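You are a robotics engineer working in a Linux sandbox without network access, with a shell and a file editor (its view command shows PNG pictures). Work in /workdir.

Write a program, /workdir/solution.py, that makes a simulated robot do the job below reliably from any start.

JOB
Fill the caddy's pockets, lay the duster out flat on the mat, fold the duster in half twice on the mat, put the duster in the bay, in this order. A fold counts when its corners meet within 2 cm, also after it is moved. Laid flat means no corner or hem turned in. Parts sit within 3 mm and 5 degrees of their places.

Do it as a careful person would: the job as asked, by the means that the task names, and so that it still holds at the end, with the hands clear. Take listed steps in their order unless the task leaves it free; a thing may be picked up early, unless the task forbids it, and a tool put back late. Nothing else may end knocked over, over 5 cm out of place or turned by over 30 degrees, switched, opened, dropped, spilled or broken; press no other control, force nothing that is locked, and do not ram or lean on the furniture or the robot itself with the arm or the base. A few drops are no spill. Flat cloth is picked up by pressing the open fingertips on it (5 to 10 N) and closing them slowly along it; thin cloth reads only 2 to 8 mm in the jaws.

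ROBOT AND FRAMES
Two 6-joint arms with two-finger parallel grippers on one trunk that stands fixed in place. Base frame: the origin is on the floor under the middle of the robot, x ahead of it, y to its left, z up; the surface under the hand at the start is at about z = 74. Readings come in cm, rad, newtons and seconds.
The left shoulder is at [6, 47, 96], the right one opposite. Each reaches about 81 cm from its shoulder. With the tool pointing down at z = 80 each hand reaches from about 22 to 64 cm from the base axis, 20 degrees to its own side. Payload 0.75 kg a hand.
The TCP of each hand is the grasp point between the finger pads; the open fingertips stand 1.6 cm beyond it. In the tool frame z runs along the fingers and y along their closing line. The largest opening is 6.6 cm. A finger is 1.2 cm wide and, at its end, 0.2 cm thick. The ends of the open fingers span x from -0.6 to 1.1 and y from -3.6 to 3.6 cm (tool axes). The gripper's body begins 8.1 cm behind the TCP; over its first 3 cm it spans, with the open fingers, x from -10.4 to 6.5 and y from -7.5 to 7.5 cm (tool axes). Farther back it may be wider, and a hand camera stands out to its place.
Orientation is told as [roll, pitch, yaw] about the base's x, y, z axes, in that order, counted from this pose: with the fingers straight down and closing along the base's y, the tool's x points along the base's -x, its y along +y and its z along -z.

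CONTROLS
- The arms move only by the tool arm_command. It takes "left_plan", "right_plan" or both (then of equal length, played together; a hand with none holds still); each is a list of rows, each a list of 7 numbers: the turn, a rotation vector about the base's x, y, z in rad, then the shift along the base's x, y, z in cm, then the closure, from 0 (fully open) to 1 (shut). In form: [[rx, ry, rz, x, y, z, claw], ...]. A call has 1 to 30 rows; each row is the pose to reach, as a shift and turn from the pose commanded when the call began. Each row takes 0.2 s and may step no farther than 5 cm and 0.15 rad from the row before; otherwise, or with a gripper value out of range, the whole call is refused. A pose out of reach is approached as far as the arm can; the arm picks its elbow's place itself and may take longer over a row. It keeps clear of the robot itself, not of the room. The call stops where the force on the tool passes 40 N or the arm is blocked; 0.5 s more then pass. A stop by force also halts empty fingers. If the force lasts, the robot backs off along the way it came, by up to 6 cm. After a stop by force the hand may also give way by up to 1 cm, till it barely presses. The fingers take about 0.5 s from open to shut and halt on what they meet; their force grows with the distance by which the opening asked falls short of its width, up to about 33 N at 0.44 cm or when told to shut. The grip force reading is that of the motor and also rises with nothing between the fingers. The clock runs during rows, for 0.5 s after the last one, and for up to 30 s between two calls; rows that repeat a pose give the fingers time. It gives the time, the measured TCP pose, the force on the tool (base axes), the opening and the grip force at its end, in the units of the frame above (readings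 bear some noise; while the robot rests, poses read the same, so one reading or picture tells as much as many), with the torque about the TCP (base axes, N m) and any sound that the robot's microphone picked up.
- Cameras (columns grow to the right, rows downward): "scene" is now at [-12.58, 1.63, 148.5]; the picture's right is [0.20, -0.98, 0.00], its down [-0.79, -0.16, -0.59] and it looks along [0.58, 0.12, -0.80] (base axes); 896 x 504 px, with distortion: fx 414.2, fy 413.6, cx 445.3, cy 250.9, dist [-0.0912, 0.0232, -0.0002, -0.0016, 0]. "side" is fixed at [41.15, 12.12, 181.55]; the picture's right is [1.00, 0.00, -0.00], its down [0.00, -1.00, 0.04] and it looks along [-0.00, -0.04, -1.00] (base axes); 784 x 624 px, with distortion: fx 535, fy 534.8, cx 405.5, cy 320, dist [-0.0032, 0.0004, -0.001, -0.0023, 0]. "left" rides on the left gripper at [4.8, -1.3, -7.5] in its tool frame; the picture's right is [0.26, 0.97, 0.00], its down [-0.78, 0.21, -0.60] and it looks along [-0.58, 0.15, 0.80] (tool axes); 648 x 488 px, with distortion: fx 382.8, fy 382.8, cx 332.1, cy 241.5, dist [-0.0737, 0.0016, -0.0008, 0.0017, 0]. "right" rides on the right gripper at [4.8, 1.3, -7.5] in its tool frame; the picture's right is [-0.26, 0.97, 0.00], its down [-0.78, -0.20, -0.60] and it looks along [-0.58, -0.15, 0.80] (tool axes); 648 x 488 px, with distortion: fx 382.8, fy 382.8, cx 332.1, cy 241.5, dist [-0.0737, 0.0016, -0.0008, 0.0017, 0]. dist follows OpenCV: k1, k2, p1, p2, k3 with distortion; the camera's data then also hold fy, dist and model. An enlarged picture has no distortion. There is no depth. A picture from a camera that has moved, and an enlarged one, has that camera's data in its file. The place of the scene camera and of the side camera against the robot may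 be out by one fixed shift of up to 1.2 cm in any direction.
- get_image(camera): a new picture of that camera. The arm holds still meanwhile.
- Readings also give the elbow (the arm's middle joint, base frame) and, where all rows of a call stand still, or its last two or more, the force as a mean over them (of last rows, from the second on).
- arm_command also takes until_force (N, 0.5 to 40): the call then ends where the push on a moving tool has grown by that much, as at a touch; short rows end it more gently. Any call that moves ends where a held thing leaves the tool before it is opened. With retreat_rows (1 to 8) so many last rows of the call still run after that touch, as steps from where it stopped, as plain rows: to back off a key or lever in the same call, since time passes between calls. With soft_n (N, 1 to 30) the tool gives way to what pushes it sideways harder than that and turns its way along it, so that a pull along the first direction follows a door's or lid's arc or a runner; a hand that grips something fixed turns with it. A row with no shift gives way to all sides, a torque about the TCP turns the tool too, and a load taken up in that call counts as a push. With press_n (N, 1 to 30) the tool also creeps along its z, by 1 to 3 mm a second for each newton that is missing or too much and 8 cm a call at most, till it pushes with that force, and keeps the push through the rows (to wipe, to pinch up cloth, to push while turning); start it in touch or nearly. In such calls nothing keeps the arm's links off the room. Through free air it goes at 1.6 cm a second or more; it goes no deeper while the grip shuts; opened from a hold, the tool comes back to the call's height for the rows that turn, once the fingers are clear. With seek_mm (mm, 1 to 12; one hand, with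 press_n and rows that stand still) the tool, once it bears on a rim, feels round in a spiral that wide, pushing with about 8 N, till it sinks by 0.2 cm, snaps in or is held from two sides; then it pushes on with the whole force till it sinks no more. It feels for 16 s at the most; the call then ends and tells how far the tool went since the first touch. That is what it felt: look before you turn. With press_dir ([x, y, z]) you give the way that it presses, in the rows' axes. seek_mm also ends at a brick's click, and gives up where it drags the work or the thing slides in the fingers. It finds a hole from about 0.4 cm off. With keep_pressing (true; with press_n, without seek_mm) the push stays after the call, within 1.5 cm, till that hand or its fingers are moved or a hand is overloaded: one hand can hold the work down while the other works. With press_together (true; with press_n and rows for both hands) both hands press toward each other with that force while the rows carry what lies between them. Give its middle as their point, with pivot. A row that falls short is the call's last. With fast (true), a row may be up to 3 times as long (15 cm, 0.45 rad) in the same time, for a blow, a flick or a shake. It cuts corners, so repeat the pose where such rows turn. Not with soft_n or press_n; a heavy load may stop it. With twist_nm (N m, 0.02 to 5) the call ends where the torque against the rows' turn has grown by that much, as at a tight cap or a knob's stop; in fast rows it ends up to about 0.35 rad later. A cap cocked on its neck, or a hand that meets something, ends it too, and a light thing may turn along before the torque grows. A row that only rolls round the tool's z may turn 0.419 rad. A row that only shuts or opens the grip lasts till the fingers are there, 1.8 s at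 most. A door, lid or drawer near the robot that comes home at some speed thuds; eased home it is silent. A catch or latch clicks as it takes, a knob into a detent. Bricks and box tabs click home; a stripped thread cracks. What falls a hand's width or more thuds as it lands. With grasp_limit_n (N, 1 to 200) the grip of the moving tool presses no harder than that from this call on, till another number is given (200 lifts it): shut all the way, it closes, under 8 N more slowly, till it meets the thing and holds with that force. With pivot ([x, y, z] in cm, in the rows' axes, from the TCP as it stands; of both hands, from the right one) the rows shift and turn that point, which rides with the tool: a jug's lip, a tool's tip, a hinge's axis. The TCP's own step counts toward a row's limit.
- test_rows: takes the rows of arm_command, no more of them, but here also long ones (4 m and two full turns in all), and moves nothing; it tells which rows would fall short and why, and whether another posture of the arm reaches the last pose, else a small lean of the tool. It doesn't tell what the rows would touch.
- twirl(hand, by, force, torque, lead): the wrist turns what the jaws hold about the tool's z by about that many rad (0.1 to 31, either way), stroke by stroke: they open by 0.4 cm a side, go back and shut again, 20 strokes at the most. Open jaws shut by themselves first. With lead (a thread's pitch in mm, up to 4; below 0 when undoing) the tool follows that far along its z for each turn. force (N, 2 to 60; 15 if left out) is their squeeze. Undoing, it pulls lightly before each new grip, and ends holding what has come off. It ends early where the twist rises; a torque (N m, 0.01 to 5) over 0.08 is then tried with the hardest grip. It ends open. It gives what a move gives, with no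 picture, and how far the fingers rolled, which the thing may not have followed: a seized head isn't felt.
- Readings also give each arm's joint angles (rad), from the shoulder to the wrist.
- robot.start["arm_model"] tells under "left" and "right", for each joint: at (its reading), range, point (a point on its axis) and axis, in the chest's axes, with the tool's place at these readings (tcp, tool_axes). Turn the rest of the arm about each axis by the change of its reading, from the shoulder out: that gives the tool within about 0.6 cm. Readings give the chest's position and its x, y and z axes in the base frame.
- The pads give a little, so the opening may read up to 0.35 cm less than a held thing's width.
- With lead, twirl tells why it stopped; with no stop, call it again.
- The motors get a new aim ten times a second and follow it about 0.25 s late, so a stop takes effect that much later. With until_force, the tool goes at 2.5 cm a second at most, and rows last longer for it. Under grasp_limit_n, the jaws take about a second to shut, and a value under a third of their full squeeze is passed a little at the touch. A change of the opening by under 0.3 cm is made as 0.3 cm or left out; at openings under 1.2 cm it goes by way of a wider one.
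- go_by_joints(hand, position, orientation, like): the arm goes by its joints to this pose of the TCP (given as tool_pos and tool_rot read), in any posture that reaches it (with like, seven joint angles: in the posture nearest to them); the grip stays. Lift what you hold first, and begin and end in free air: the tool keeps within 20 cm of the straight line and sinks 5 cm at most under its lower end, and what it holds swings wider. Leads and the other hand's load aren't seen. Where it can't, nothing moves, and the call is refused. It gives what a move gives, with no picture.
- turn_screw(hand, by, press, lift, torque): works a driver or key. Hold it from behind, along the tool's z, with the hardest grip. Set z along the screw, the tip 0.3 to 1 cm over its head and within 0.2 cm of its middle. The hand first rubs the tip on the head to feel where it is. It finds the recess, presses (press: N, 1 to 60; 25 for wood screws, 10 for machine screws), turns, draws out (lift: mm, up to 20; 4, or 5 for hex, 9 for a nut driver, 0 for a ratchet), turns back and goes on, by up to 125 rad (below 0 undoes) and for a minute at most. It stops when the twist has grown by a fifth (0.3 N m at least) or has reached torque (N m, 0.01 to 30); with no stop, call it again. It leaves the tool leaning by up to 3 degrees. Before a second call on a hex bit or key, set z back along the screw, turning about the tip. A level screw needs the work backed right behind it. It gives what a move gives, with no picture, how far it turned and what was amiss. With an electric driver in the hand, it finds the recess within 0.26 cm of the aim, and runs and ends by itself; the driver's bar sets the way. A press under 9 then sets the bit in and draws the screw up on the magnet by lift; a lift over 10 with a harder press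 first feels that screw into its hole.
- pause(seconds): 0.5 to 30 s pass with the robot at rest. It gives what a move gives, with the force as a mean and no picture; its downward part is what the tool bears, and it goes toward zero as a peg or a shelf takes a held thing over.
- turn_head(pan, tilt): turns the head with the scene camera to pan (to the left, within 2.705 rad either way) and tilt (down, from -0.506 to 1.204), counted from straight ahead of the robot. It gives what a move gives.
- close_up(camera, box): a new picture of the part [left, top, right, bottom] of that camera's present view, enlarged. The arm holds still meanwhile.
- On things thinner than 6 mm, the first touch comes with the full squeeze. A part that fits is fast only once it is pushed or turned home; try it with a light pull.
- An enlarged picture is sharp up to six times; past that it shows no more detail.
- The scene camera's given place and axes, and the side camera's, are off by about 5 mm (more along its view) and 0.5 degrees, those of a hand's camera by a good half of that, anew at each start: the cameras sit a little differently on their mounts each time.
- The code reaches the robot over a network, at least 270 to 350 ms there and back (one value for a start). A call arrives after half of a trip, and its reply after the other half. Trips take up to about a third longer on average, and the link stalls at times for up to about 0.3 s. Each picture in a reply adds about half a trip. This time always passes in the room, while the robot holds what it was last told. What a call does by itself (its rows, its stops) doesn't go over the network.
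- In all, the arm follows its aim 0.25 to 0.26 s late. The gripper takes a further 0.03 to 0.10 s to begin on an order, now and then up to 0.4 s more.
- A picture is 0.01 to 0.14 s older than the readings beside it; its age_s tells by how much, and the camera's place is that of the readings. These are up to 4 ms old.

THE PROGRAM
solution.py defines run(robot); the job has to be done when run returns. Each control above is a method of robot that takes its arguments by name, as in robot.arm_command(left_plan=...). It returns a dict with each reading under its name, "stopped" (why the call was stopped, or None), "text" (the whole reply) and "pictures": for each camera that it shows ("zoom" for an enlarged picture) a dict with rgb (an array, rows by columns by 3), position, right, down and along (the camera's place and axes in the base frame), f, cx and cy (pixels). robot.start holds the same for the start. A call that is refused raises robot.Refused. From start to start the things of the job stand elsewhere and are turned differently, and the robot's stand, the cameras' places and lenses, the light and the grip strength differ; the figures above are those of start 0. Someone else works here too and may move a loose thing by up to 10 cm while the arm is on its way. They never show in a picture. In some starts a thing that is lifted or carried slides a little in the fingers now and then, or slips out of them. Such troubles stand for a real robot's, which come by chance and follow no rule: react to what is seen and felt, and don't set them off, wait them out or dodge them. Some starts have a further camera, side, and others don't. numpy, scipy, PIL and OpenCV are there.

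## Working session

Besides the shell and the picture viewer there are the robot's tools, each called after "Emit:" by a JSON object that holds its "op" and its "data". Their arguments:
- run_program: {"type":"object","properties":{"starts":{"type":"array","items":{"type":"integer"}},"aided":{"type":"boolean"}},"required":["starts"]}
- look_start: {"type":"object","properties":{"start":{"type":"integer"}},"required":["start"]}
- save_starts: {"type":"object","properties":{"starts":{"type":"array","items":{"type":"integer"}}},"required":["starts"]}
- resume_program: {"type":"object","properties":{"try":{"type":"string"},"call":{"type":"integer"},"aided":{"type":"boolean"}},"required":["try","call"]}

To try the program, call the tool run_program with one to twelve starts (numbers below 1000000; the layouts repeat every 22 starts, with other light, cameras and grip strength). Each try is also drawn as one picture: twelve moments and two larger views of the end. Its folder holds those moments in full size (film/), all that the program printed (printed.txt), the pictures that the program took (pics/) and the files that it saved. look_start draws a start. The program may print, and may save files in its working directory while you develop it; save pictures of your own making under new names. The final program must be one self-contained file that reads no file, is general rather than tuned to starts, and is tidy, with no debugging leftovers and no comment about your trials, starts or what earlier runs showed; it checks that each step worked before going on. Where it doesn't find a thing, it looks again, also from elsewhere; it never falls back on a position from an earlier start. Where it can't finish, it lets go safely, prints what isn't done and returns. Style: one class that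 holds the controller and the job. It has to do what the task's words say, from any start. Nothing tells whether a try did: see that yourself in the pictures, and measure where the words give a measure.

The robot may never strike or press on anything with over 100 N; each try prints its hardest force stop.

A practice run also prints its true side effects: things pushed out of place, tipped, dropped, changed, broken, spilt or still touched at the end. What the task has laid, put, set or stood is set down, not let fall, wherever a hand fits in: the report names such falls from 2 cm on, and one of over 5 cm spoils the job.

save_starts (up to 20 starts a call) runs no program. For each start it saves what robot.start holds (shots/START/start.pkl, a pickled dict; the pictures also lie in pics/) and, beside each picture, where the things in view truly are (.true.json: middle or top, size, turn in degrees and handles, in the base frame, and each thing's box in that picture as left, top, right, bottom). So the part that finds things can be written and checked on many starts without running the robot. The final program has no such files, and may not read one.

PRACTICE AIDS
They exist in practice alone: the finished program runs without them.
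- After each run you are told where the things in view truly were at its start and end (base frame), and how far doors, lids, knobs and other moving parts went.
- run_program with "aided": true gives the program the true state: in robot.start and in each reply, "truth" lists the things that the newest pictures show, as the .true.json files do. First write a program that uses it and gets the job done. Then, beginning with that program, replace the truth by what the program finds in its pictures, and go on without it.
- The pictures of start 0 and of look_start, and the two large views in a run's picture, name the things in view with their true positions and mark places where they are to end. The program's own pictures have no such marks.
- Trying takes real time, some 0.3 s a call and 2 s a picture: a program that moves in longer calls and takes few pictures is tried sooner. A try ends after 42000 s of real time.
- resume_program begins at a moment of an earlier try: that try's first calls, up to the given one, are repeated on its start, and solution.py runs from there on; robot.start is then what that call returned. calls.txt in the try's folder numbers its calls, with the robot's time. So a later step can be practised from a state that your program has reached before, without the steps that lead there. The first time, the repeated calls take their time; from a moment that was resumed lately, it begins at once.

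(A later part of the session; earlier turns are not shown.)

```bash
cd /workdir; cat dev/f1tab.py; sed -n '/def first_fold_pinches/,/def fold_lengthwise/p' dev/f_052.py; sed -n '/def pinch(/,/def straddle/p' dev/f_052.py; sed -n '/def gather(/,/def holds_cloth/p' dev/f_052.py;  sed -n '/def apart(/,/def pull_taut/p' dev/f_052.py
```

```text
import sys,glob,re; sys.path.insert(0,'/workdir/dev')
from dbg import *
for num in sys.argv[1:]:
  for r in sorted(glob.glob(f'/workdir/runs/{num}_start*')):
    T=open(r+'/log.txt').read().split('\n'); E=loadlog(os.path.basename(r)); ns=[int(l[1:].split('|')[0]) for l in T if '] FOLD1' in l]
    for k,n in enumerate(ns):
        D=[e for e in E if e['tag']=='duster']; a=[e for e in D if e['n']<=n][-1]; b=[e for e in D if e['n']>n]
        if not b: continue
        C0,C1=(np.array(e['truth']['duster']['own_corners']) for e in(a,b[0]))
        o=np.argsort(-C0[:,0]); far=sorted(o[:2],key=lambda k:-C0[k,1]); near=sorted(o[2:],key=lambda k:-C0[k,1])
        u=unit((C0[far].sum(0)-C0[near].sum(0))[:2]); v=unit((C0[far[0]]+C0[near[0]]-C0[far[1]]-C0[near[1]])[:2])
        S=[norm(C0[p]-C0[q]) for p,q in((far[0],near[0]),(far[1],near[1]),far,near)]
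        aim=[l.split('aim')[1] for l in T if l.startswith(f'[{n}|') and ' aim' in l]
        print(r[-10:].split('/')[-1].replace('start',''),k,'skew*29 %5.1f'%(29.3*u@v),'sides',np.round(S,1),'z',np.round(C0[[far[0],near[0],far[1],near[1]],2]-74,1),'top %.1f'%(a['truth']['duster']['top_z']-74),'|',*[np.round((C1[q]-C1[p])[:2],1) for p,q in zip(far,near)],'c',far[0],*aim)
    def first_fold_pinches(self, shape):
        """Pinches at both ends of the flat duster's middle line, or None if it doesn't lie right."""
        if not (has_shape(shape, CLOTH, CLOTH, 1.15) and self.is_on_mat(shape) and abs(shape.yaw) < 0.35):
            return None
        ends = {LEFT: shape.corners[:2].mean(0), RIGHT: shape.corners[2:].mean(0)}
        line = heading(ends[LEFT] - ends[RIGHT])
        poses = {hand: self.stance(hand, at_height(ends[hand] - 2.2 * SIDE[hand] * toward(line), 0.3),
                                   line - np.pi * (hand == LEFT), 0.3) for hand in SIDE}
        return poses if all(poses.values()) else None

    def fold_lengthwise(self, poses):
    def pinch(self, poses, gap=4.5, inward=None):
        """Press the open fingertips on the cloth and pinch it up. True if every hand has it.

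        Of two hands, each keeps its inner finger still, so that they don't pull against one another.
        A hand that comes up empty tries again, harder, and a little nearer to the inward point.
        """
        middle, empty = np.mean([place for place, _ in poses.values()], 0), dict(poses)
        for force in (self.first_force, 7, 9):
            self.come_down(empty, gap)
            self.gather({hand: level(axes[:, 1]) * (axes[:, 1] @ unit(level(middle - place))) * (gap / 2 - 0.1)
                         for hand, (place, axes) in empty.items()}, press_n=force, press_dir=[0, 0, -1])
            self.take_up(empty)
            empty = {hand: (place if inward is None else place + level(unit(inward - place[:2])), axes)
                     for hand, (place, axes) in empty.items() if not self.holds_cloth(hand)}
            if not empty:
                break
        return all(map(self.holds_cloth, poses))

    def straddle(self, hand, pose, gap):
    def gather(self, slides, **options):
        """Shut the fingers slowly along the cloth, while each hand slides as given."""
        paths = {}
        for hand, slide in slides.items():
            place, gap = self.goal(hand)[0], self.gap[hand]
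            steps = [gap] * (4 if options else 1) + list(np.arange(gap - 0.65, 1.6, -0.65)) + [1.3, 0.55, 0.0]
            paths[hand] = [(place + slide * (1 - step / gap), None, step) for step in steps]
        self.travel(paths, **options)

    def holds_cloth(self, hand):
    def apart(self, hold, lines):
        """Waypoints for both hands at the ends of level lines (centre, height, and heading if not along y)."""
        paths, lean = {hand: [] for hand in SIDE}, float(np.interp(hold.width, [12, 22], [0.75, 0.3]))
        for (centre, height, *line), hand in product(lines, SIDE):
            line = line[0] if line else np.pi / 2
            axes = tool_axes(line - np.pi * (hand == LEFT), lean) if hold.facing else tool_axes(line - np.pi / 2)
            paths[hand].append((centre + SIDE[hand] * hold.width / 2 * toward(line), height, axes))
        return paths

    def hand_span(self):
        return float(norm(self.tip(LEFT) - self.tip(RIGHT)))

    def hang_between(self, hold, centre, height, **options):
        """Lift what both hands hold, and swing it square to the robot."""
        left, right = self.tip(LEFT)[:2], self.tip(RIGHT)[:2]
        start, twist = (left + right) / 2, wrap(heading(left - right) - np.pi / 2)
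        hold.width = self.hand_span() + 0.8
        self.carry(self.apart(hold, [(start + part ** 2 * (centre - start), part * height, np.pi / 2 + twist * (1 - part ** 2))
                                     for part in np.linspace(0.25, 1, 4)]), **options)

    def pull_taut(self, hold, centre, height):
```

```bash
cd /workdir; for r in runs/095_start14 runs/095_start5 runs/095_start1; do echo $r; grep -B1 -A8 "FOLD1" $r/log.txt | cut -c1-220; done | head -120
```

```text
runs/095_start14
[214|p39|t478|r1487] LOOK 0.97 at [ 1.77 -2.83] [28.85 28.98 28.41 29.46] 3 [1.05 0.88 0.19 0.34] 0.83 0.03 true 0.97 top 1.6 [27.6, 27.0, 28.5, 29.1, 40.6, 38.6]
[214|p39|t478|r1487] FOLD1
[217|p39|t486|r1495]   at l e=[-0.05  0.13 -0.04] lean=16 F=1.6 r e=[-0.14  0.04 -0.06] lean=16 F=0.5
[219|p39|t493|r1520]   up l [42.64 13.36 75.3 ] o=0.21 g=32.6 r [ 43.27 -11.25  75.13] o=0.24 g=32.7
[228|p40|t513|r1581] LOOK 0.44 at [-3.11 -2.88] [13.31 28.89 12.11 30.7 ] 6 [0.67 0.84 0.09 1.28] 0.87 0.14 true 0.47 top 2.6 [28.2, 2.2, 29.5, 0.7, 29.8, 28.0]
[228|p40|t513|r1581] ERR fold1 [ 0.  -0.2 -0.7] [-0.5 -1.6 -1.5] top 2.6
[228|p40|t513|r1581]   strip 1.7 (False, True)
[229|p41|t513|r1582] LOOK 0.44 at [-3.11 -2.87] [13.31 28.88 12.11 30.7 ] 6 [0.67 0.84 0.1  1.28] 0.87 0.14 true 0.47 top 2.6 [28.2, 2.2, 29.5, 0.7, 29.8, 28.0]
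[229|p41|t513|r1583] pair (np.float64(0.83), np.float64(1.0))
[232|p41|t521|r1595]   at l e=[0.06 0.04 0.09] lean=-1 F=1.9 r e=[ 0.06 -0.15 -0.  ] lean=-1 F=0.1
--
[253|p43|t564|r1773] LOOK 1.01 at [ 2.74 -2.63] [28.93 29.97 29.59 29.44] 3 [0.39 0.54 1.   0.33] 0.67 0.05 true 0.99 top 0.8 [28.5, 28.6, 28.7, 29.4, 41.3, 40.2]
[253|p43|t564|r1773] FOLD1
[256|p43|t573|r1784]   at l e=[-0.06  0.19 -0.09] lean=16 F=1.7 r e=[-0.12 -0.01 -0.21] lean=16 F=2.6
[258|p43|t583|r1830]   up l [43.78 13.58 75.29] o=0.21 g=32.6 r [ 44.58 -11.31  75.17] o=0.24 g=32.9
[267|p44|t603|r1939] LOOK 0.49 at [-4.73 -1.  ] [13.65 28.86 15.39 31.66] -3 [2.4  1.12 1.28 1.28] 2.06 0.18 true 0.49 top 2.6 [28.6, 2.8, 29.1, 3.7, 31.0, 26.6]
[267|p44|t603|r1939] ERR fold1 [ 3.1 -2.   0. ] [-0.8 -2.5 -1. ] top 2.6
[267|p44|t603|r1939]   strip 3.7 (False, True)
[268|p45|t603|r1940] LOOK 0.49 at [-4.73 -1.  ] [13.65 28.85 15.38 31.66] -3 [2.41 1.11 1.28 1.28] 2.05 0.18 true 0.49 top 2.6 [28.6, 2.8, 29.1, 3.7, 31.0, 26.6]
[268|p45|t603|r1941] pair (np.float64(0.91), np.float64(1.0))
[271|p45|t612|r1958]   at l e=[-0.07  0.14 -0.1 ] lean=-1 F=3.0 r e=[-0.05  0.   -0.03] lean=-1 F=0.3
--
[291|p46|t652|r2155] LOOK 0.99 at [ 2.28 -2.37] [28.82 29.04 29.32 29.32] 4 [0.74 0.08 0.79 0.36] 1.11 0.07 true 0.98 top 2.0 [28.2, 28.6, 29.0, 28.5, 41.5, 39.2]
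[291|p46|t652|r2155] FOLD1
[294|p46|t660|r2170]   at l e=[ 0.06 -0.03 -0.04] lean=16 F=1.4 r e=[-0.09 -0.01 -0.04] lean=16 F=1.9
[296|p46|t675|r2255]   up l [43.17 13.85 75.51] o=0.21 g=33.1 r [ 44.39 -10.81  75.27] o=0.21 g=33.8
[305|p47|t700|r2363] LOOK 0.51 at [-3.55 -1.92] [15.3  29.41 14.06 32.07] -0 [2.77 0.84 0.72 0.76] 2.05 0.13 true 0.51 top 2.0 [28.4, 3.7, 29.1, 3.9, 31.5, 26.0]
[305|p47|t700|r2363] ERR fold1 [ 3.1 -2.4  0. ] [-0.6 -3.2 -1.8] top 2.0
[305|p47|t700|r2363]   strip 3.9 (False, True)
[306|p48|t700|r2366] LOOK 0.51 at [-3.55 -1.92] [15.31 29.4  14.06 32.07] -0 [2.77 0.84 0.72 0.76] 2.05 0.13 true 0.51 top 2.0 [28.4, 3.7, 29.1, 3.9, 31.5, 26.0]
[306|p48|t700|r2366] pair (np.float64(0.92), np.float64(1.0))
[309|p48|t708|r2385]   at l e=[-0.05  0.18 -0.1 ] lean=-1 F=3.0 r e=[-0.17 -0.14 -0.13] lean=-1 F=4.1
--
[350|p51|t795|r2704] LOOK 1.01 at [ 1.41 -1.43] [29.77 29.69 28.6  29.5 ] -3 [0.81 0.02 0.33 0.4 ] 1.01 0.04 true 0.99 top 1.0 [28.6, 29.4, 29.3, 29.3, 41.3, 41.1]
[350|p51|t795|r2704] FOLD1
[353|p51|t803|r2713]   at l e=[-0.23  0.04 -0.09] lean=16 F=1.1 r e=[0.12 0.05 0.04] lean=16 F=2.4
[355|p51|t815|r2757]   up l [43.57 14.6  75.18] o=0.24 g=32.9 r [ 42.26 -10.    75.24] o=0.17 g=32.8
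[364|p52|t835|r2841] LOOK 0.52 at [-4.24 -2.15] [12.86 31.06 17.28 31.24] -2 [1.03 0.64 1.77 1.94] 1.77 0.20 true 0.54 top 2.5 [29.0, 6.6, 29.6, 3.4, 32.7, 25.6]
[364|p52|t835|r2841] ERR fold1 [ 1.  -3.3  0. ] [-5.5 -3.6 -0.9] top 2.5
[364|p52|t835|r2841]   strip 6.6 (False, True)
[365|p53|t835|r2842] LOOK 0.52 at [-4.23 -2.15] [12.86 30.86 17.24 31.55] -2 [1.04 0.64 1.6  2.25] 2.00 0.20 true 0.54 top 2.5 [29.0, 6.6, 29.6, 3.4, 32.7, 25.6]
[365|p53|t835|r2843] pair (np.float64(0.94), np.float64(1.0))
[368|p53|t843|r2853]   at l e=[-0.09  0.08 -0.06] lean=-1 F=3.4 r e=[-0.02  0.13 -0.07] lean=-1 F=0.5
--
[454|p57|t1028|r3552] LOOK 1.01 at [ 1.37 -1.83] [28.5  29.73 30.12 29.56] -2 [0.78 0.24 0.13 0.37] 0.93 0.03 true 0.99 top 1.1 [28.7, 29.4, 29.5, 28.9, 41.2, 41.2]
[454|p57|t1028|r3552] FOLD1
[457|p57|t1036|r3566]   at l e=[ 0.05  0.05 -0.01] lean=16 F=2.3 r e=[-0.16 -0.18 -0.05] lean=16 F=1.4
[459|p57|t1046|r3626]   up l [43.77 14.37 75.48] o=0.24 g=33.0 r [ 42.61 -10.76  75.28] o=0.17 g=32.8
[468|p58|t1071|r3722] LOOK 0.51 at [-3.6  -1.97] [14.64 29.88 14.94 30.7 ] 1 [1.27 0.78 0.68 0.36] 1.19 0.04 true 0.51 top 1.8 [29.1, 2.0, 29.5, 2.6, 30.7, 27.9]
[468|p58|t1071|r3722] ERR fold1 [ 2.4 -1.1  0. ] [ 0.2 -1.6 -1.1] top 1.8
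[468|p58|t1071|r3722]   strip 2.6 (False, True)
[471|p58|t1079|r3733]   at l e=[-0.   -0.11  0.22] lean=0 F=0.3
[474|p59|t1087|r3762] LOOK 0.51 at [ 0.19 -2.27] [14.48 30.36 14.89 30.16] -36 [1.36 0.62 0.85 0.24] 1.30 0.02 true 0.52 top 1.8 [28.5, 2.0, 28.8, 2.5, 30.1, 27.1]
[474|p59|t1087|r3762] ERR turned max 30.1 top 1.8 [-0.8 -1.5 -1.1] [16.38 21.61 -1.1 ] [15.38 23.91 -1.1 ]
runs/095_start5
[192|p44|t426|r1226] LOOK 1.00 at [-2.75 -3.36] [28.94 28.86 29.69 30.32] 0 [0.38 0.47 0.12 0.92] 0.68 0.04 true 0.99 top 0.9 [28.3, 29.7, 29.2, 29.0, 41.5, 40.7]
[192|p44|t426|r1226] FOLD1
[195|p44|t434|r1235]   at l e=[-0.04  0.02  0.04] lean=16 F=2.1 r e=[0.21 0.18 0.31] lean=16 F=1.2
[197|p44|t441|r1257]   up l [47.63 23.49 75.49] o=0.22 g=29.8 r [47.97 -1.99 74.19] o=0.0 g=23.6
[200|p44|t446|r1274]   at r e=[0.05 0.04 0.06] lean=16 F=1.1
[202|p44|t452|r1307]   up r [48.13 -1.66 74.22] o=0.22 g=29.5
[211|p45|t472|r1394] LOOK 0.51 at [-10.13  -2.61] [13.63 30.86 14.72 32.43] -1 [0.81 0.74 0.73 2.91] 2.42 0.08 true 0.54 top 1.8 [29.6, 3.6, 29.3, 4.7, 32.6, 26.1]
[211|p45|t472|r1394] ERR fold1 [ 1.59 -3.21 -0.3 ] [-3.41 -3.19  0.  ] top 1.8
[211|p45|t472|r1394]   strip 4.7 (False, False)
[212|p46|t472|r1396] LOOK 0.51 at [-10.13  -2.61] [13.62 30.87 14.73 32.43] -1 [0.8  0.74 0.73 2.91] 2.42 0.08 true 0.54 top 1.8 [29.6, 3.6, 29.3, 4.7, 32.6, 26.1]
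--
[309|p52|t702|r2268] LOOK 0.96 at [-3.83 -2.77] [28.68 28.45 28.62 29.32] -1 [0.36 0.1  0.1  0.8 ] 0.98 0.05 true 0.93 top 1.4 [27.9, 27.4, 29.3, 28.9, 41.5, 38.8]
[309|p52|t702|r2268] FOLD1
[312|p52|t711|r2279]   at l e=[ 0.05 -0.01  0.01] lean=16 F=1.6 r e=[-0.03 -0.03 -0.14] lean=16 F=3.4
[314|p52|t722|r2339]   up l [47.49 23.57 75.41] o=0.21 g=29.9 r [46.45 -1.52 74.63] o=0.24 g=30.4
[324|p53|t742|r2436] LOOK 0.46 at [-10.6   -2.29] [12.98 29.58 14.1  29.61] 1 [0.06 0.53 0.59 0.72] 0.55 0.03 true 0.49 top 3.3 [28.2, 3.2, 29.9, 1.5, 28.9, 29.1]
[324|p53|t742|r2436] ERR fold1 [ 2.7   0.99 -1.5 ] [-1.  -1.  -0.4] top 3.3
[324|p53|t742|r2436]   strip 2.9 (False, True)
[325|p54|t742|r2438] LOOK 0.46 at [-10.61  -2.29] [12.97 29.58 14.1  29.62] 1 [0.08 0.52 0.58 0.72] 0.55 0.04 true 0.49 top 3.3 [28.2, 3.2, 29.9, 1.5, 28.9, 29.1]
[325|p54|t742|r2438] pair (np.float64(0.95), np.float64(1.0))
[328|p54|t751|r2457]   at l e=[-0.13 -0.   -0.03] lean=-1 F=3.1 r e=[0.11 0.23 0.  ] lean=13 F=1.7
runs/095_start1
[202|p42|t450|r1239] LOOK 1.01 at [-2.98 -2.7 ] [29.53 29.81 29.08 29.6 ] -1 [0.77 0.15 0.92 0.07] 0.76 0.04 true 0.99 top 1.1 [28.6, 29.1, 29.4, 29.2, 41.2, 41.0]
[202|p42|t450|r1239] FOLD1
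[205|p42|t458|r1249]   at l e=[-0.07  0.09  0.04] lean=16 F=2.3 r e=[-0.07 -0.01  0.06] lean=16 F=1.8
[207|p42|t469|r1285]   up l [46.65 23.38 75.44] o=0.22 g=33.5 r [45.77 -1.85 74.88] o=0.21 g=33.0
[217|p43|t490|r1376] LOOK 0.45 at [-9.24 -1.68] [12.26 28.71 14.07 30.17] 0 [1.36 0.42 0.72 0.32] 1.14 0.12 true 0.48 top 3.8 [25.6, 7.0, 29.0, 1.8, 30.0, 24.9]
[217|p43|t490|r1376] ERR fold1 [-1.61  0.89  0.  ] [-5.23  4.46  1.5 ] top 3.8
[217|p43|t490|r1376]   strip 6.9 (False, True)
[218|p44|t490|r1378] LOOK 0.45 at [-9.24 -1.68] [12.24 28.71 14.07 30.17] 0 [1.35 0.42 0.72 0.31] 1.14 0.12 true 0.48 top 3.8 [25.6, 7.0, 29.0, 1.8, 30.0, 24.9]
[218|p44|t490|r1378] pair (np.float64(0.81), np.float64(1.0))
[221|p44|t499|r1394]   at l e=[-0.08 -0.14  0.03] lean=-1 F=2.2 r e=[-0.05 -0.05 -0.12] lean=19 F=1.1
--
[505|p60|t1131|r3856] LOOK 1.01 at [-1.95 -3.02] [29.53 29.38 28.96 30.01] 3 [0.63 0.17 0.52 0.19] 0.68 0.04 true 1.0 top 1.0 [29.3, 28.9, 28.5, 29.3, 41.2, 40.9]
[505|p60|t1131|r3856] FOLD1
[508|p60|t1139|r3866]   at l e=[-0.1   0.1  -0.04] lean=16 F=2.8 r e=[ 0.07 -0.03 -0.09] lean=19 F=1.6
[510|p60|t1154|r3936]   up l [46.82 23.39 75.28] o=0.24 g=33.1 r [48.14 -2.11 74.46] o=0.0 g=20.9
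[513|p60|t1159|r3954]   at r e=[0.27 0.09 0.57] lean=19 F=1.1
[515|p60|t1169|r4022]   up r [48.16 -1.75 74.1 ] o=0.22 g=32.7
[525|p61|t1196|r4155] LOOK 0.49 at [-10.2   -1.78] [13.42 29.94 15.39 30.46] -4 [0.65 1.37 0.54 1.2 ] 1.04 0.08 true 0.51 top 3.1 [29.4, 1.9, 29.4, 1.5, 30.2, 28.6]
[525|p61|t1196|r4155] ERR fold1 [-1.19 -0.81 -0.2 ] [-1.79 -0.71  0.1 ] top 3.1
[525|p61|t1196|r4155]   strip 1.9 (False, True)
[528|p61|t1203|r4167]   at l e=[ 0.26 -0.08  0.19] lean=0 F=1.3
```

```bash
cd /workdir; python3 dev/f1tab.py 052 080 095 | cut -c1-190; grep -n "first_force" -r dev/f_052.py dev/job_052.py dev/u1.py | head
```

```text
052_0 0 skew*29  -0.2 sides [29.4 29.2 29.2 29.1] z [0.1 0.1 0.1 0.1] top 0.7 | [-0.6 -0.1] [-0.9  0. ] c 1
052_0 1 skew*29   0.3 sides [29.5 29.6 28.6 29.2] z [0.1 0.1 0.1 0.1] top 0.7 | [-1.1  0.4] [-2.  -2.9] c 0
052_1 0 skew*29   1.0 sides [29.1 29.2 28.6 29.1] z [0.1 0.1 0.1 0.1] top 1.1 | [-0.9 -0.4] [-0.7 -0.9] c 2
52_10 0 skew*29   0.3 sides [28.9 29.5 29.3 29.5] z [0.2 0.1 0.1 0.1] top 0.8 | [-1.1  0. ] [-0.9 -0.5] c 0
52_13 0 skew*29  -0.8 sides [28.3 29.2 27.9 29.3] z [1.7 0.2 1.1 0.1] top 1.7 | [-0.3  1.6] [ 0.1 -0.2] c 3
52_13 1 skew*29   1.2 sides [28.9 29.  28.  29.4] z [0.1 0.1 2.5 0.1] top 2.5 | [-1.2  0.2] [-0.2 -1.3] c 0
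52_14 0 skew*29  -1.2 sides [28.  29.  27.  28.8] z [1.6 0.1 0.9 0.3] top 1.6 | [-3.4  3.3] [-0.7  1.4] c 3
52_14 1 skew*29  -0.6 sides [29.4 29.5 29.2 29.1] z [0.4 0.1 0.1 0.1] top 1.2 | [-5.2  2. ] [-1.5  2.3] c 3
52_14 2 skew*29  -0.5 sides [29.1 29.  28.1 28.8] z [0.6 0.2 0.1 0.1] top 1.2 | [-1.   0.9] [-1.9  0. ] c 3
52_16 0 skew*29  -0.1 sides [29.2 28.8 29.4 28.6] z [0.1 0.1 0.1 0.1] top 1.0 | [-1.2  0. ] [-1.1  0.2] c 3
52_16 1 skew*29  -0.8 sides [29.4 28.7 29.  27.7] z [0.1 0.1 0.8 0.3] top 1.6 | [0.2 0. ] [-0.5 -0.4] c 3
52_16 2 skew*29   1.1 sides [29.1 28.3 28.5 28.7] z [1.1 0.1 0.1 0.6] top 1.3 | [-3.8  2.5] [-3.  -3.7] c 0
52_16 3 skew*29   1.3 sides [29.2 29.4 29.4 29. ] z [0.6 0.2 0.1 0.1] top 0.9 | [-0.6 -1.1] [-0.7 -0.9] c 0
052_3 0 skew*29   0.1 sides [29.  28.4 29.2 29.1] z [0.1 0.1 0.4 0.1] top 1.8 | [-0.3  0.1] [-1.4 -0.4] c 2
052_5 0 skew*29  -0.2 sides [29.4 29.1 29.  29.5] z [0.2 0.3 0.1 0.1] top 0.9 | [-0.7  0.4] [-1.4 -0.5] c 3
052_6 0 skew*29  -1.3 sides [29.  29.  29.1 29.2] z [1.7 0.1 0.1 0.1] top 1.7 | [0.  0.5] [-1.1  0. ] c 3
052_6 1 skew*29  -1.4 sides [29.1 28.4 29.  29.4] z [0.1 0.3 0.1 0.1] top 1.3 | [-0.7  0.7] [-1.5  0.1] c 3
052_6 2 skew*29   0.9 sides [29.4 28.6 28.4 28.5] z [0.1 0.1 1.9 0.1] top 1.9 | [-0.4 -1.1] [-2.4 -1.7] c 2
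052_6 3 skew*29  -0.4 sides [29.2 28.7 28.4 28.7] z [0.1 0.1 0.9 0.6] top 0.9 | [-0.9  0.9] [-0.3  0. ] c 2
052_6 4 skew*29   0.5 sides [29.6 28.1 29.1 29.4] z [0.1 0.1 0.8 0.2] top 1.5 | [-1.3  0. ] [ 0.  -0.3] c 2
052_6 5 skew*29   0.3 sides [29.4 28.7 29.3 28.9] z [0.1 0.1 0.9 1.1] top 1.1 | [-0.8 -0.8] [-2.2 -0.7] c 2
052_8 0 skew*29  -0.6 sides [29.1 28.1 29.5 28.7] z [0.4 0.9 0.5 1.1] top 1.1 | [0.  0.3] [-0.6  0.1] c 3
052_9 0 skew*29   0.4 sides [29.7 29.3 29.4 29.1] z [0.1 0.5 0.1 0.2] top 0.7 | [-1.9 -0.2] [-1.5 -0.2] c 3
052_9 1 skew*29  -0.7 sides [28.3 28.4 28.9 27.4] z [1.7 0.1 0.5 1.4] top 1.9 | [-0.2 -0.1] [-0.5  0.2] c 0
052_9 2 skew*29  -0.9 sides [29.5 29.  29.1 29.2] z [1.3 0.1 0.3 0.4] top 1.3 | [-1.2  0.8] [-0.5  0.5] c 3
052_9 3 skew*29   1.5 sides [28.5 28.9 28.7 27.1] z [0.1 0.8 1.8 0.3] top 1.8 | [-1.1 -0.1] [-0.9 -1. ] c 0
080_0 0 skew*29   0.6 sides [29.1 29.3 29.  28.3] z [0.1 0.8 1.6 0.8] top 1.6 | [-4.  -2.1] [-1.3 -1.2] c 2
080_0 1 skew*29   1.3 sides [29.4 28.  27.9 29.3] z [0.1 0.2 2.7 0.2] top 2.7 | [-0.7  0.5] [ 0.6 -1. ] c 2
080_0 2 skew*29   0.6 sides [29.2 28.4 29.  29.1] z [0.1 0.4 1.3 0.5] top 1.3 | [-0.8 -0.5] [-0.4 -0.8] c 2
080_1 0 skew*29   1.0 sides [28.8 28.1 28.6 28.8] z [0.1 0.4 1.5 0.1] top 1.5 | [-2.1 -2.5] [-0.6 -1.9] c 2
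080_1 1 skew*29   1.5 sides [29.3 28.1 28.3 29.4] z [0.1 0.7 2.  0.4] top 2.0 | [-1.2 -0.1] [-1.  -1.7] c 2
080_1 2 skew*29  -0.9 sides [29.4 29.3 29.2 28.5] z [0.1 0.7 0.6 0.1] top 1.2 | [-0.8 -1.1] [-6.8 -0.4] c 3
80_10 0 skew*29   0.2 sides [28.8 29.  28.5 28.2] z [0.7 0.8 0.7 0.3] top 1.1 | [-0.9  1.1] [-0.7 -0.3] c 3
80_13 0 skew*29   0.6 sides [28.9 29.5 28.4 28.9] z [0.1 0.1 0.3 0.1] top 1.1 | [-0.1 -0.1] [-1.  -0.7] c 0
80_13 1 skew*29  -0.4 sides [29.5 29.3 29.3 28.5] z [0.3 0.1 0.1 0.6] top 1.0 | [-0.8  0.1] [-1.3 -0.2] c 1
80_13 2 skew*29  -0.4 sides [27.9 28.5 28.5 29.2] z [1.  0.1 1.4 0.1] top 1.4 | [-0.2  1.1] [0.3 0. ] c 3
80_13 3 skew*29  -0.2 sides [29.1 29.4 28.6 28.4] z [0.1 0.1 0.1 0.1] top 1.0 | [-1.3  0.8] [-0.8  0. ] c 3
80_14 0 skew*29  -0.3 sides [29.2 29.3 28.9 29.7] z [0.1 0.1 0.1 0.4] top 0.8 | [-1.2  0.4] [-0.7 -0.1] c 3
80_14 1 skew*29  -0.2 sides [28.3 29.1 29.3 28.9] z [0.6 0.1 0.1 0.4] top 1.0 | [-4.5 -2.6] [-2.1  1. ] c 2
80_14 2 skew*29   0.6 sides [28.6 28.5 29.1 29. ] z [0.4 0.1 0.1 0.1] top 1.0 | [-1.2  0.4] [-0.9  0. ] c 2
80_16 0 skew*29   1.8 sides [29.6 28.7 28.  29.3] z [0.1 0.4 1.6 0.1] top 1.6 | [-3.1  0.8] [ 0.8 -0.2] c 0
80_16 1 skew*29   1.7 sides [29.2 28.2 27.8 29.2] z [0.1 0.4 1.  0.5] top 1.0 | [-2.8  0.5] [-0.6 -0.6] c 0
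080_5 0 skew*29   0.1 sides [29.2 27.9 27.7 29.3] z [0.1 0.1 1.5 0.1] top 1.5 | [-0.2  1. ] [ 0.7 -0.7] c 2
080_6 0 skew*29  -1.7 sides [28.4 29.3 28.6 29. ] z [1.5 0.1 0.1 0.1] top 1.5 | [0.6 1.5] [-0.6  0.8] c 3
080_7 0 skew*29   0.6 sides [28.6 28.9 28.8 28.8] z [0.4 0.4 1.2 0.1] top 1.2 | [-0.5 -0.2] [ 0.9 -0.3] c 2
080_8 0 skew*29  -1.0 sides [29.1 28.9 29.  28.3] z [0.1 0.7 0.5 1.4] top 1.4 | [-0.9  0.8] [-0.3  0.7] c 3
080_9 0 skew*29  -0.5 sides [29.  28.9 29.2 29.2] z [0.1 0.2 0.1 0.8] top 1.0 | [-0.3  0.1] [-0.3  0.1] c 3
095_0 0 skew*29  -1.9 sides [27.7 28.6 27.5 28.8] z [2.6 0.1 0.2 1.3] top 2.6 | [-0.8  4.8] [4.2 2.1] c 3
095_0 1 skew*29   0.5 sides [29.5 27.9 28.4 28.8] z [0.1 0.5 1.9 1. ] top 1.9 | [-1.3  0.4] [-0.5 -1.1] c 3
095_1 0 skew*29  -0.1 sides [29.2 29.1 29.4 28.6] z [0.1 0.3 0.1 0.1] top 1.1 | [-1.6  0.9] [-5.2  4.5] c 3
095_1 1 skew*29   0.2 sides [29.3 28.9 29.3 28.5] z [0.4 0.4 0.7 0.1] top 1.0 | [-1.2 -0.8] [-1.8 -0.7] c 0
95_13 0 skew*29  -1.1 sides [27.8 28.9 27.9 29.1] z [1.4 0.2 0.1 0.2] top 1.4 | [0.7 0.1] [-1.2 -1.2] c 3
95_13 1 skew*29  -1.0 sides [29.  29.4 28.8 29.4] z [0.1 0.1 0.1 0.1] top 1.1 | [-1.2  3.8] [-0.6 -0.5] c 3
95_14 0 skew*29   1.5 sides [29.1 27.  27.6 28.5] z [0.7 0.3 1.6 0.3] top 1.6 | [ 0.  -0.2] [-0.5 -1.6] c 0
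95_14 1 skew*29   0.8 sides [29.4 28.6 28.5 28.7] z [0.1 0.2 0.8 0.5] top 0.8 | [ 3.1 -2. ] [-0.8 -2.5] c 0
95_14 2 skew*29   1.7 sides [28.5 28.6 28.2 29. ] z [0.1 0.2 2.  0.8] top 2.0 | [ 3.1 -2.4] [-0.6 -3.2] c 0
95_14 3 skew*29   0.2 sides [29.3 29.4 28.6 29.3] z [0.1 0.2 1.  0.4] top 1.0 | [ 1.  -3.3] [-5.5 -3.6] c 0
95_14 4 skew*29  -0.0 sides [28.9 29.4 28.7 29.5] z [0.1 0.2 1.1 0.1] top 1.1 | [ 2.4 -1.1] [ 0.2 -1.6] c 0
095_3 0 skew*29   0.7 sides [29.3 29.2 29.  29.4] z [0.1 0.1 0.1 0.2] top 1.0 | [-0.8 -0.5] [-1.1 -0.7] c 0
095_3 1 skew*29  -1.3 sides [29.1 29.6 28.6 28.4] z [1.2 0.1 0.1 0.1] top 1.3 | [-10.9  -0.2] [-4.3  0.6] c 3
095_5 0 skew*29   0.6 sides [29.7 29.  29.2 28.3] z [0.7 0.1 0.1 0.1] top 0.9 | [ 1.6 -3.2] [-3.4 -3.2] c 2
095_5 1 skew*29  -2.0 sides [27.4 28.9 27.9 29.3] z [1.4 0.1 0.3 0.1] top 1.4 | [2.7 1. ] [-1. -1.] c 1
095_6 0 skew*29  -0.3 sides [29.1 29.  29.1 28.3] z [0.1 0.1 0.1 0.1] top 1.1 | [-0.9  0.6] [-1.7  0.8] c 3
095_6 1 skew*29   1.1 sides [28.8 28.9 29.3 28.5] z [0.1 0.4 1.4 0.1] top 1.4 | [ 0.2 -1.4] [ 0.3 -1.3] c 2
095_6 2 skew*29   0.8 sides [28.9 28.9 28.4 29.1] z [0.1 0.1 0.5 0.1] top 1.1 | [ 1.7 -1.9] [ 0.  -2.4] c 2
095_6 3 skew*29   0.5 sides [29.2 28.7 28.5 29.3] z [0.1 0.4 1.2 0.1] top 1.2 | [-0.7  0.2] [-0.7 -0.4] c 2
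095_7 0 skew*29   0.9 sides [28.8 29.3 29.  28.3] z [0.1 1.5 0.2 0.1] top 1.5 | [-1.8 -2.7] [-0.8 -1.3] c 0
095_7 1 skew*29  -0.3 sides [28.6 29.3 29.2 28.3] z [0.1 1.  0.6 0.1] top 1.1 | [-4.7 -1. ] [-1.9  0.9] c 0
095_8 0 skew*29   0.8 sides [29.7 29.1 29.1 28.7] z [0.4 0.5 0.1 0.2] top 0.6 | [ 0.8 -1. ] [-1.  -1.3] c 0
095_8 1 skew*29  -2.8 sides [28.  29.  28.1 29.1] z [1.4 0.6 0.1 0.1] top 1.4 | [0.  1.7] [-1.1  0.3] c 3
095_8 2 skew*29  -0.1 sides [28.1 27.9 28.6 29. ] z [1.4 1.1 0.1 0.1] top 1.4 | [-1.   3.9] [-1.2 -1.1] c 3
095_9 0 skew*29  -0.2 sides [28.8 29.1 29.  28.6] z [0.6 0.6 0.1 0.2] top 0.8 | [-0.6 -0.8] [-2.3 -0.5] c 0
dev/f_052.py:4:    first_force, hem_along = 4, 3.3
dev/f_052.py:102:        for force in (self.first_force, 7, 9):
dev/job_052.py:1397:    first_force, hem_along = 4, 3.3
dev/job_052.py:1495:        for force in (self.first_force, 7, 9):
dev/u1.py:75:    for k in('first_force','hem_along','limit','fold_bias'): vars(j).pop(k,None)
```

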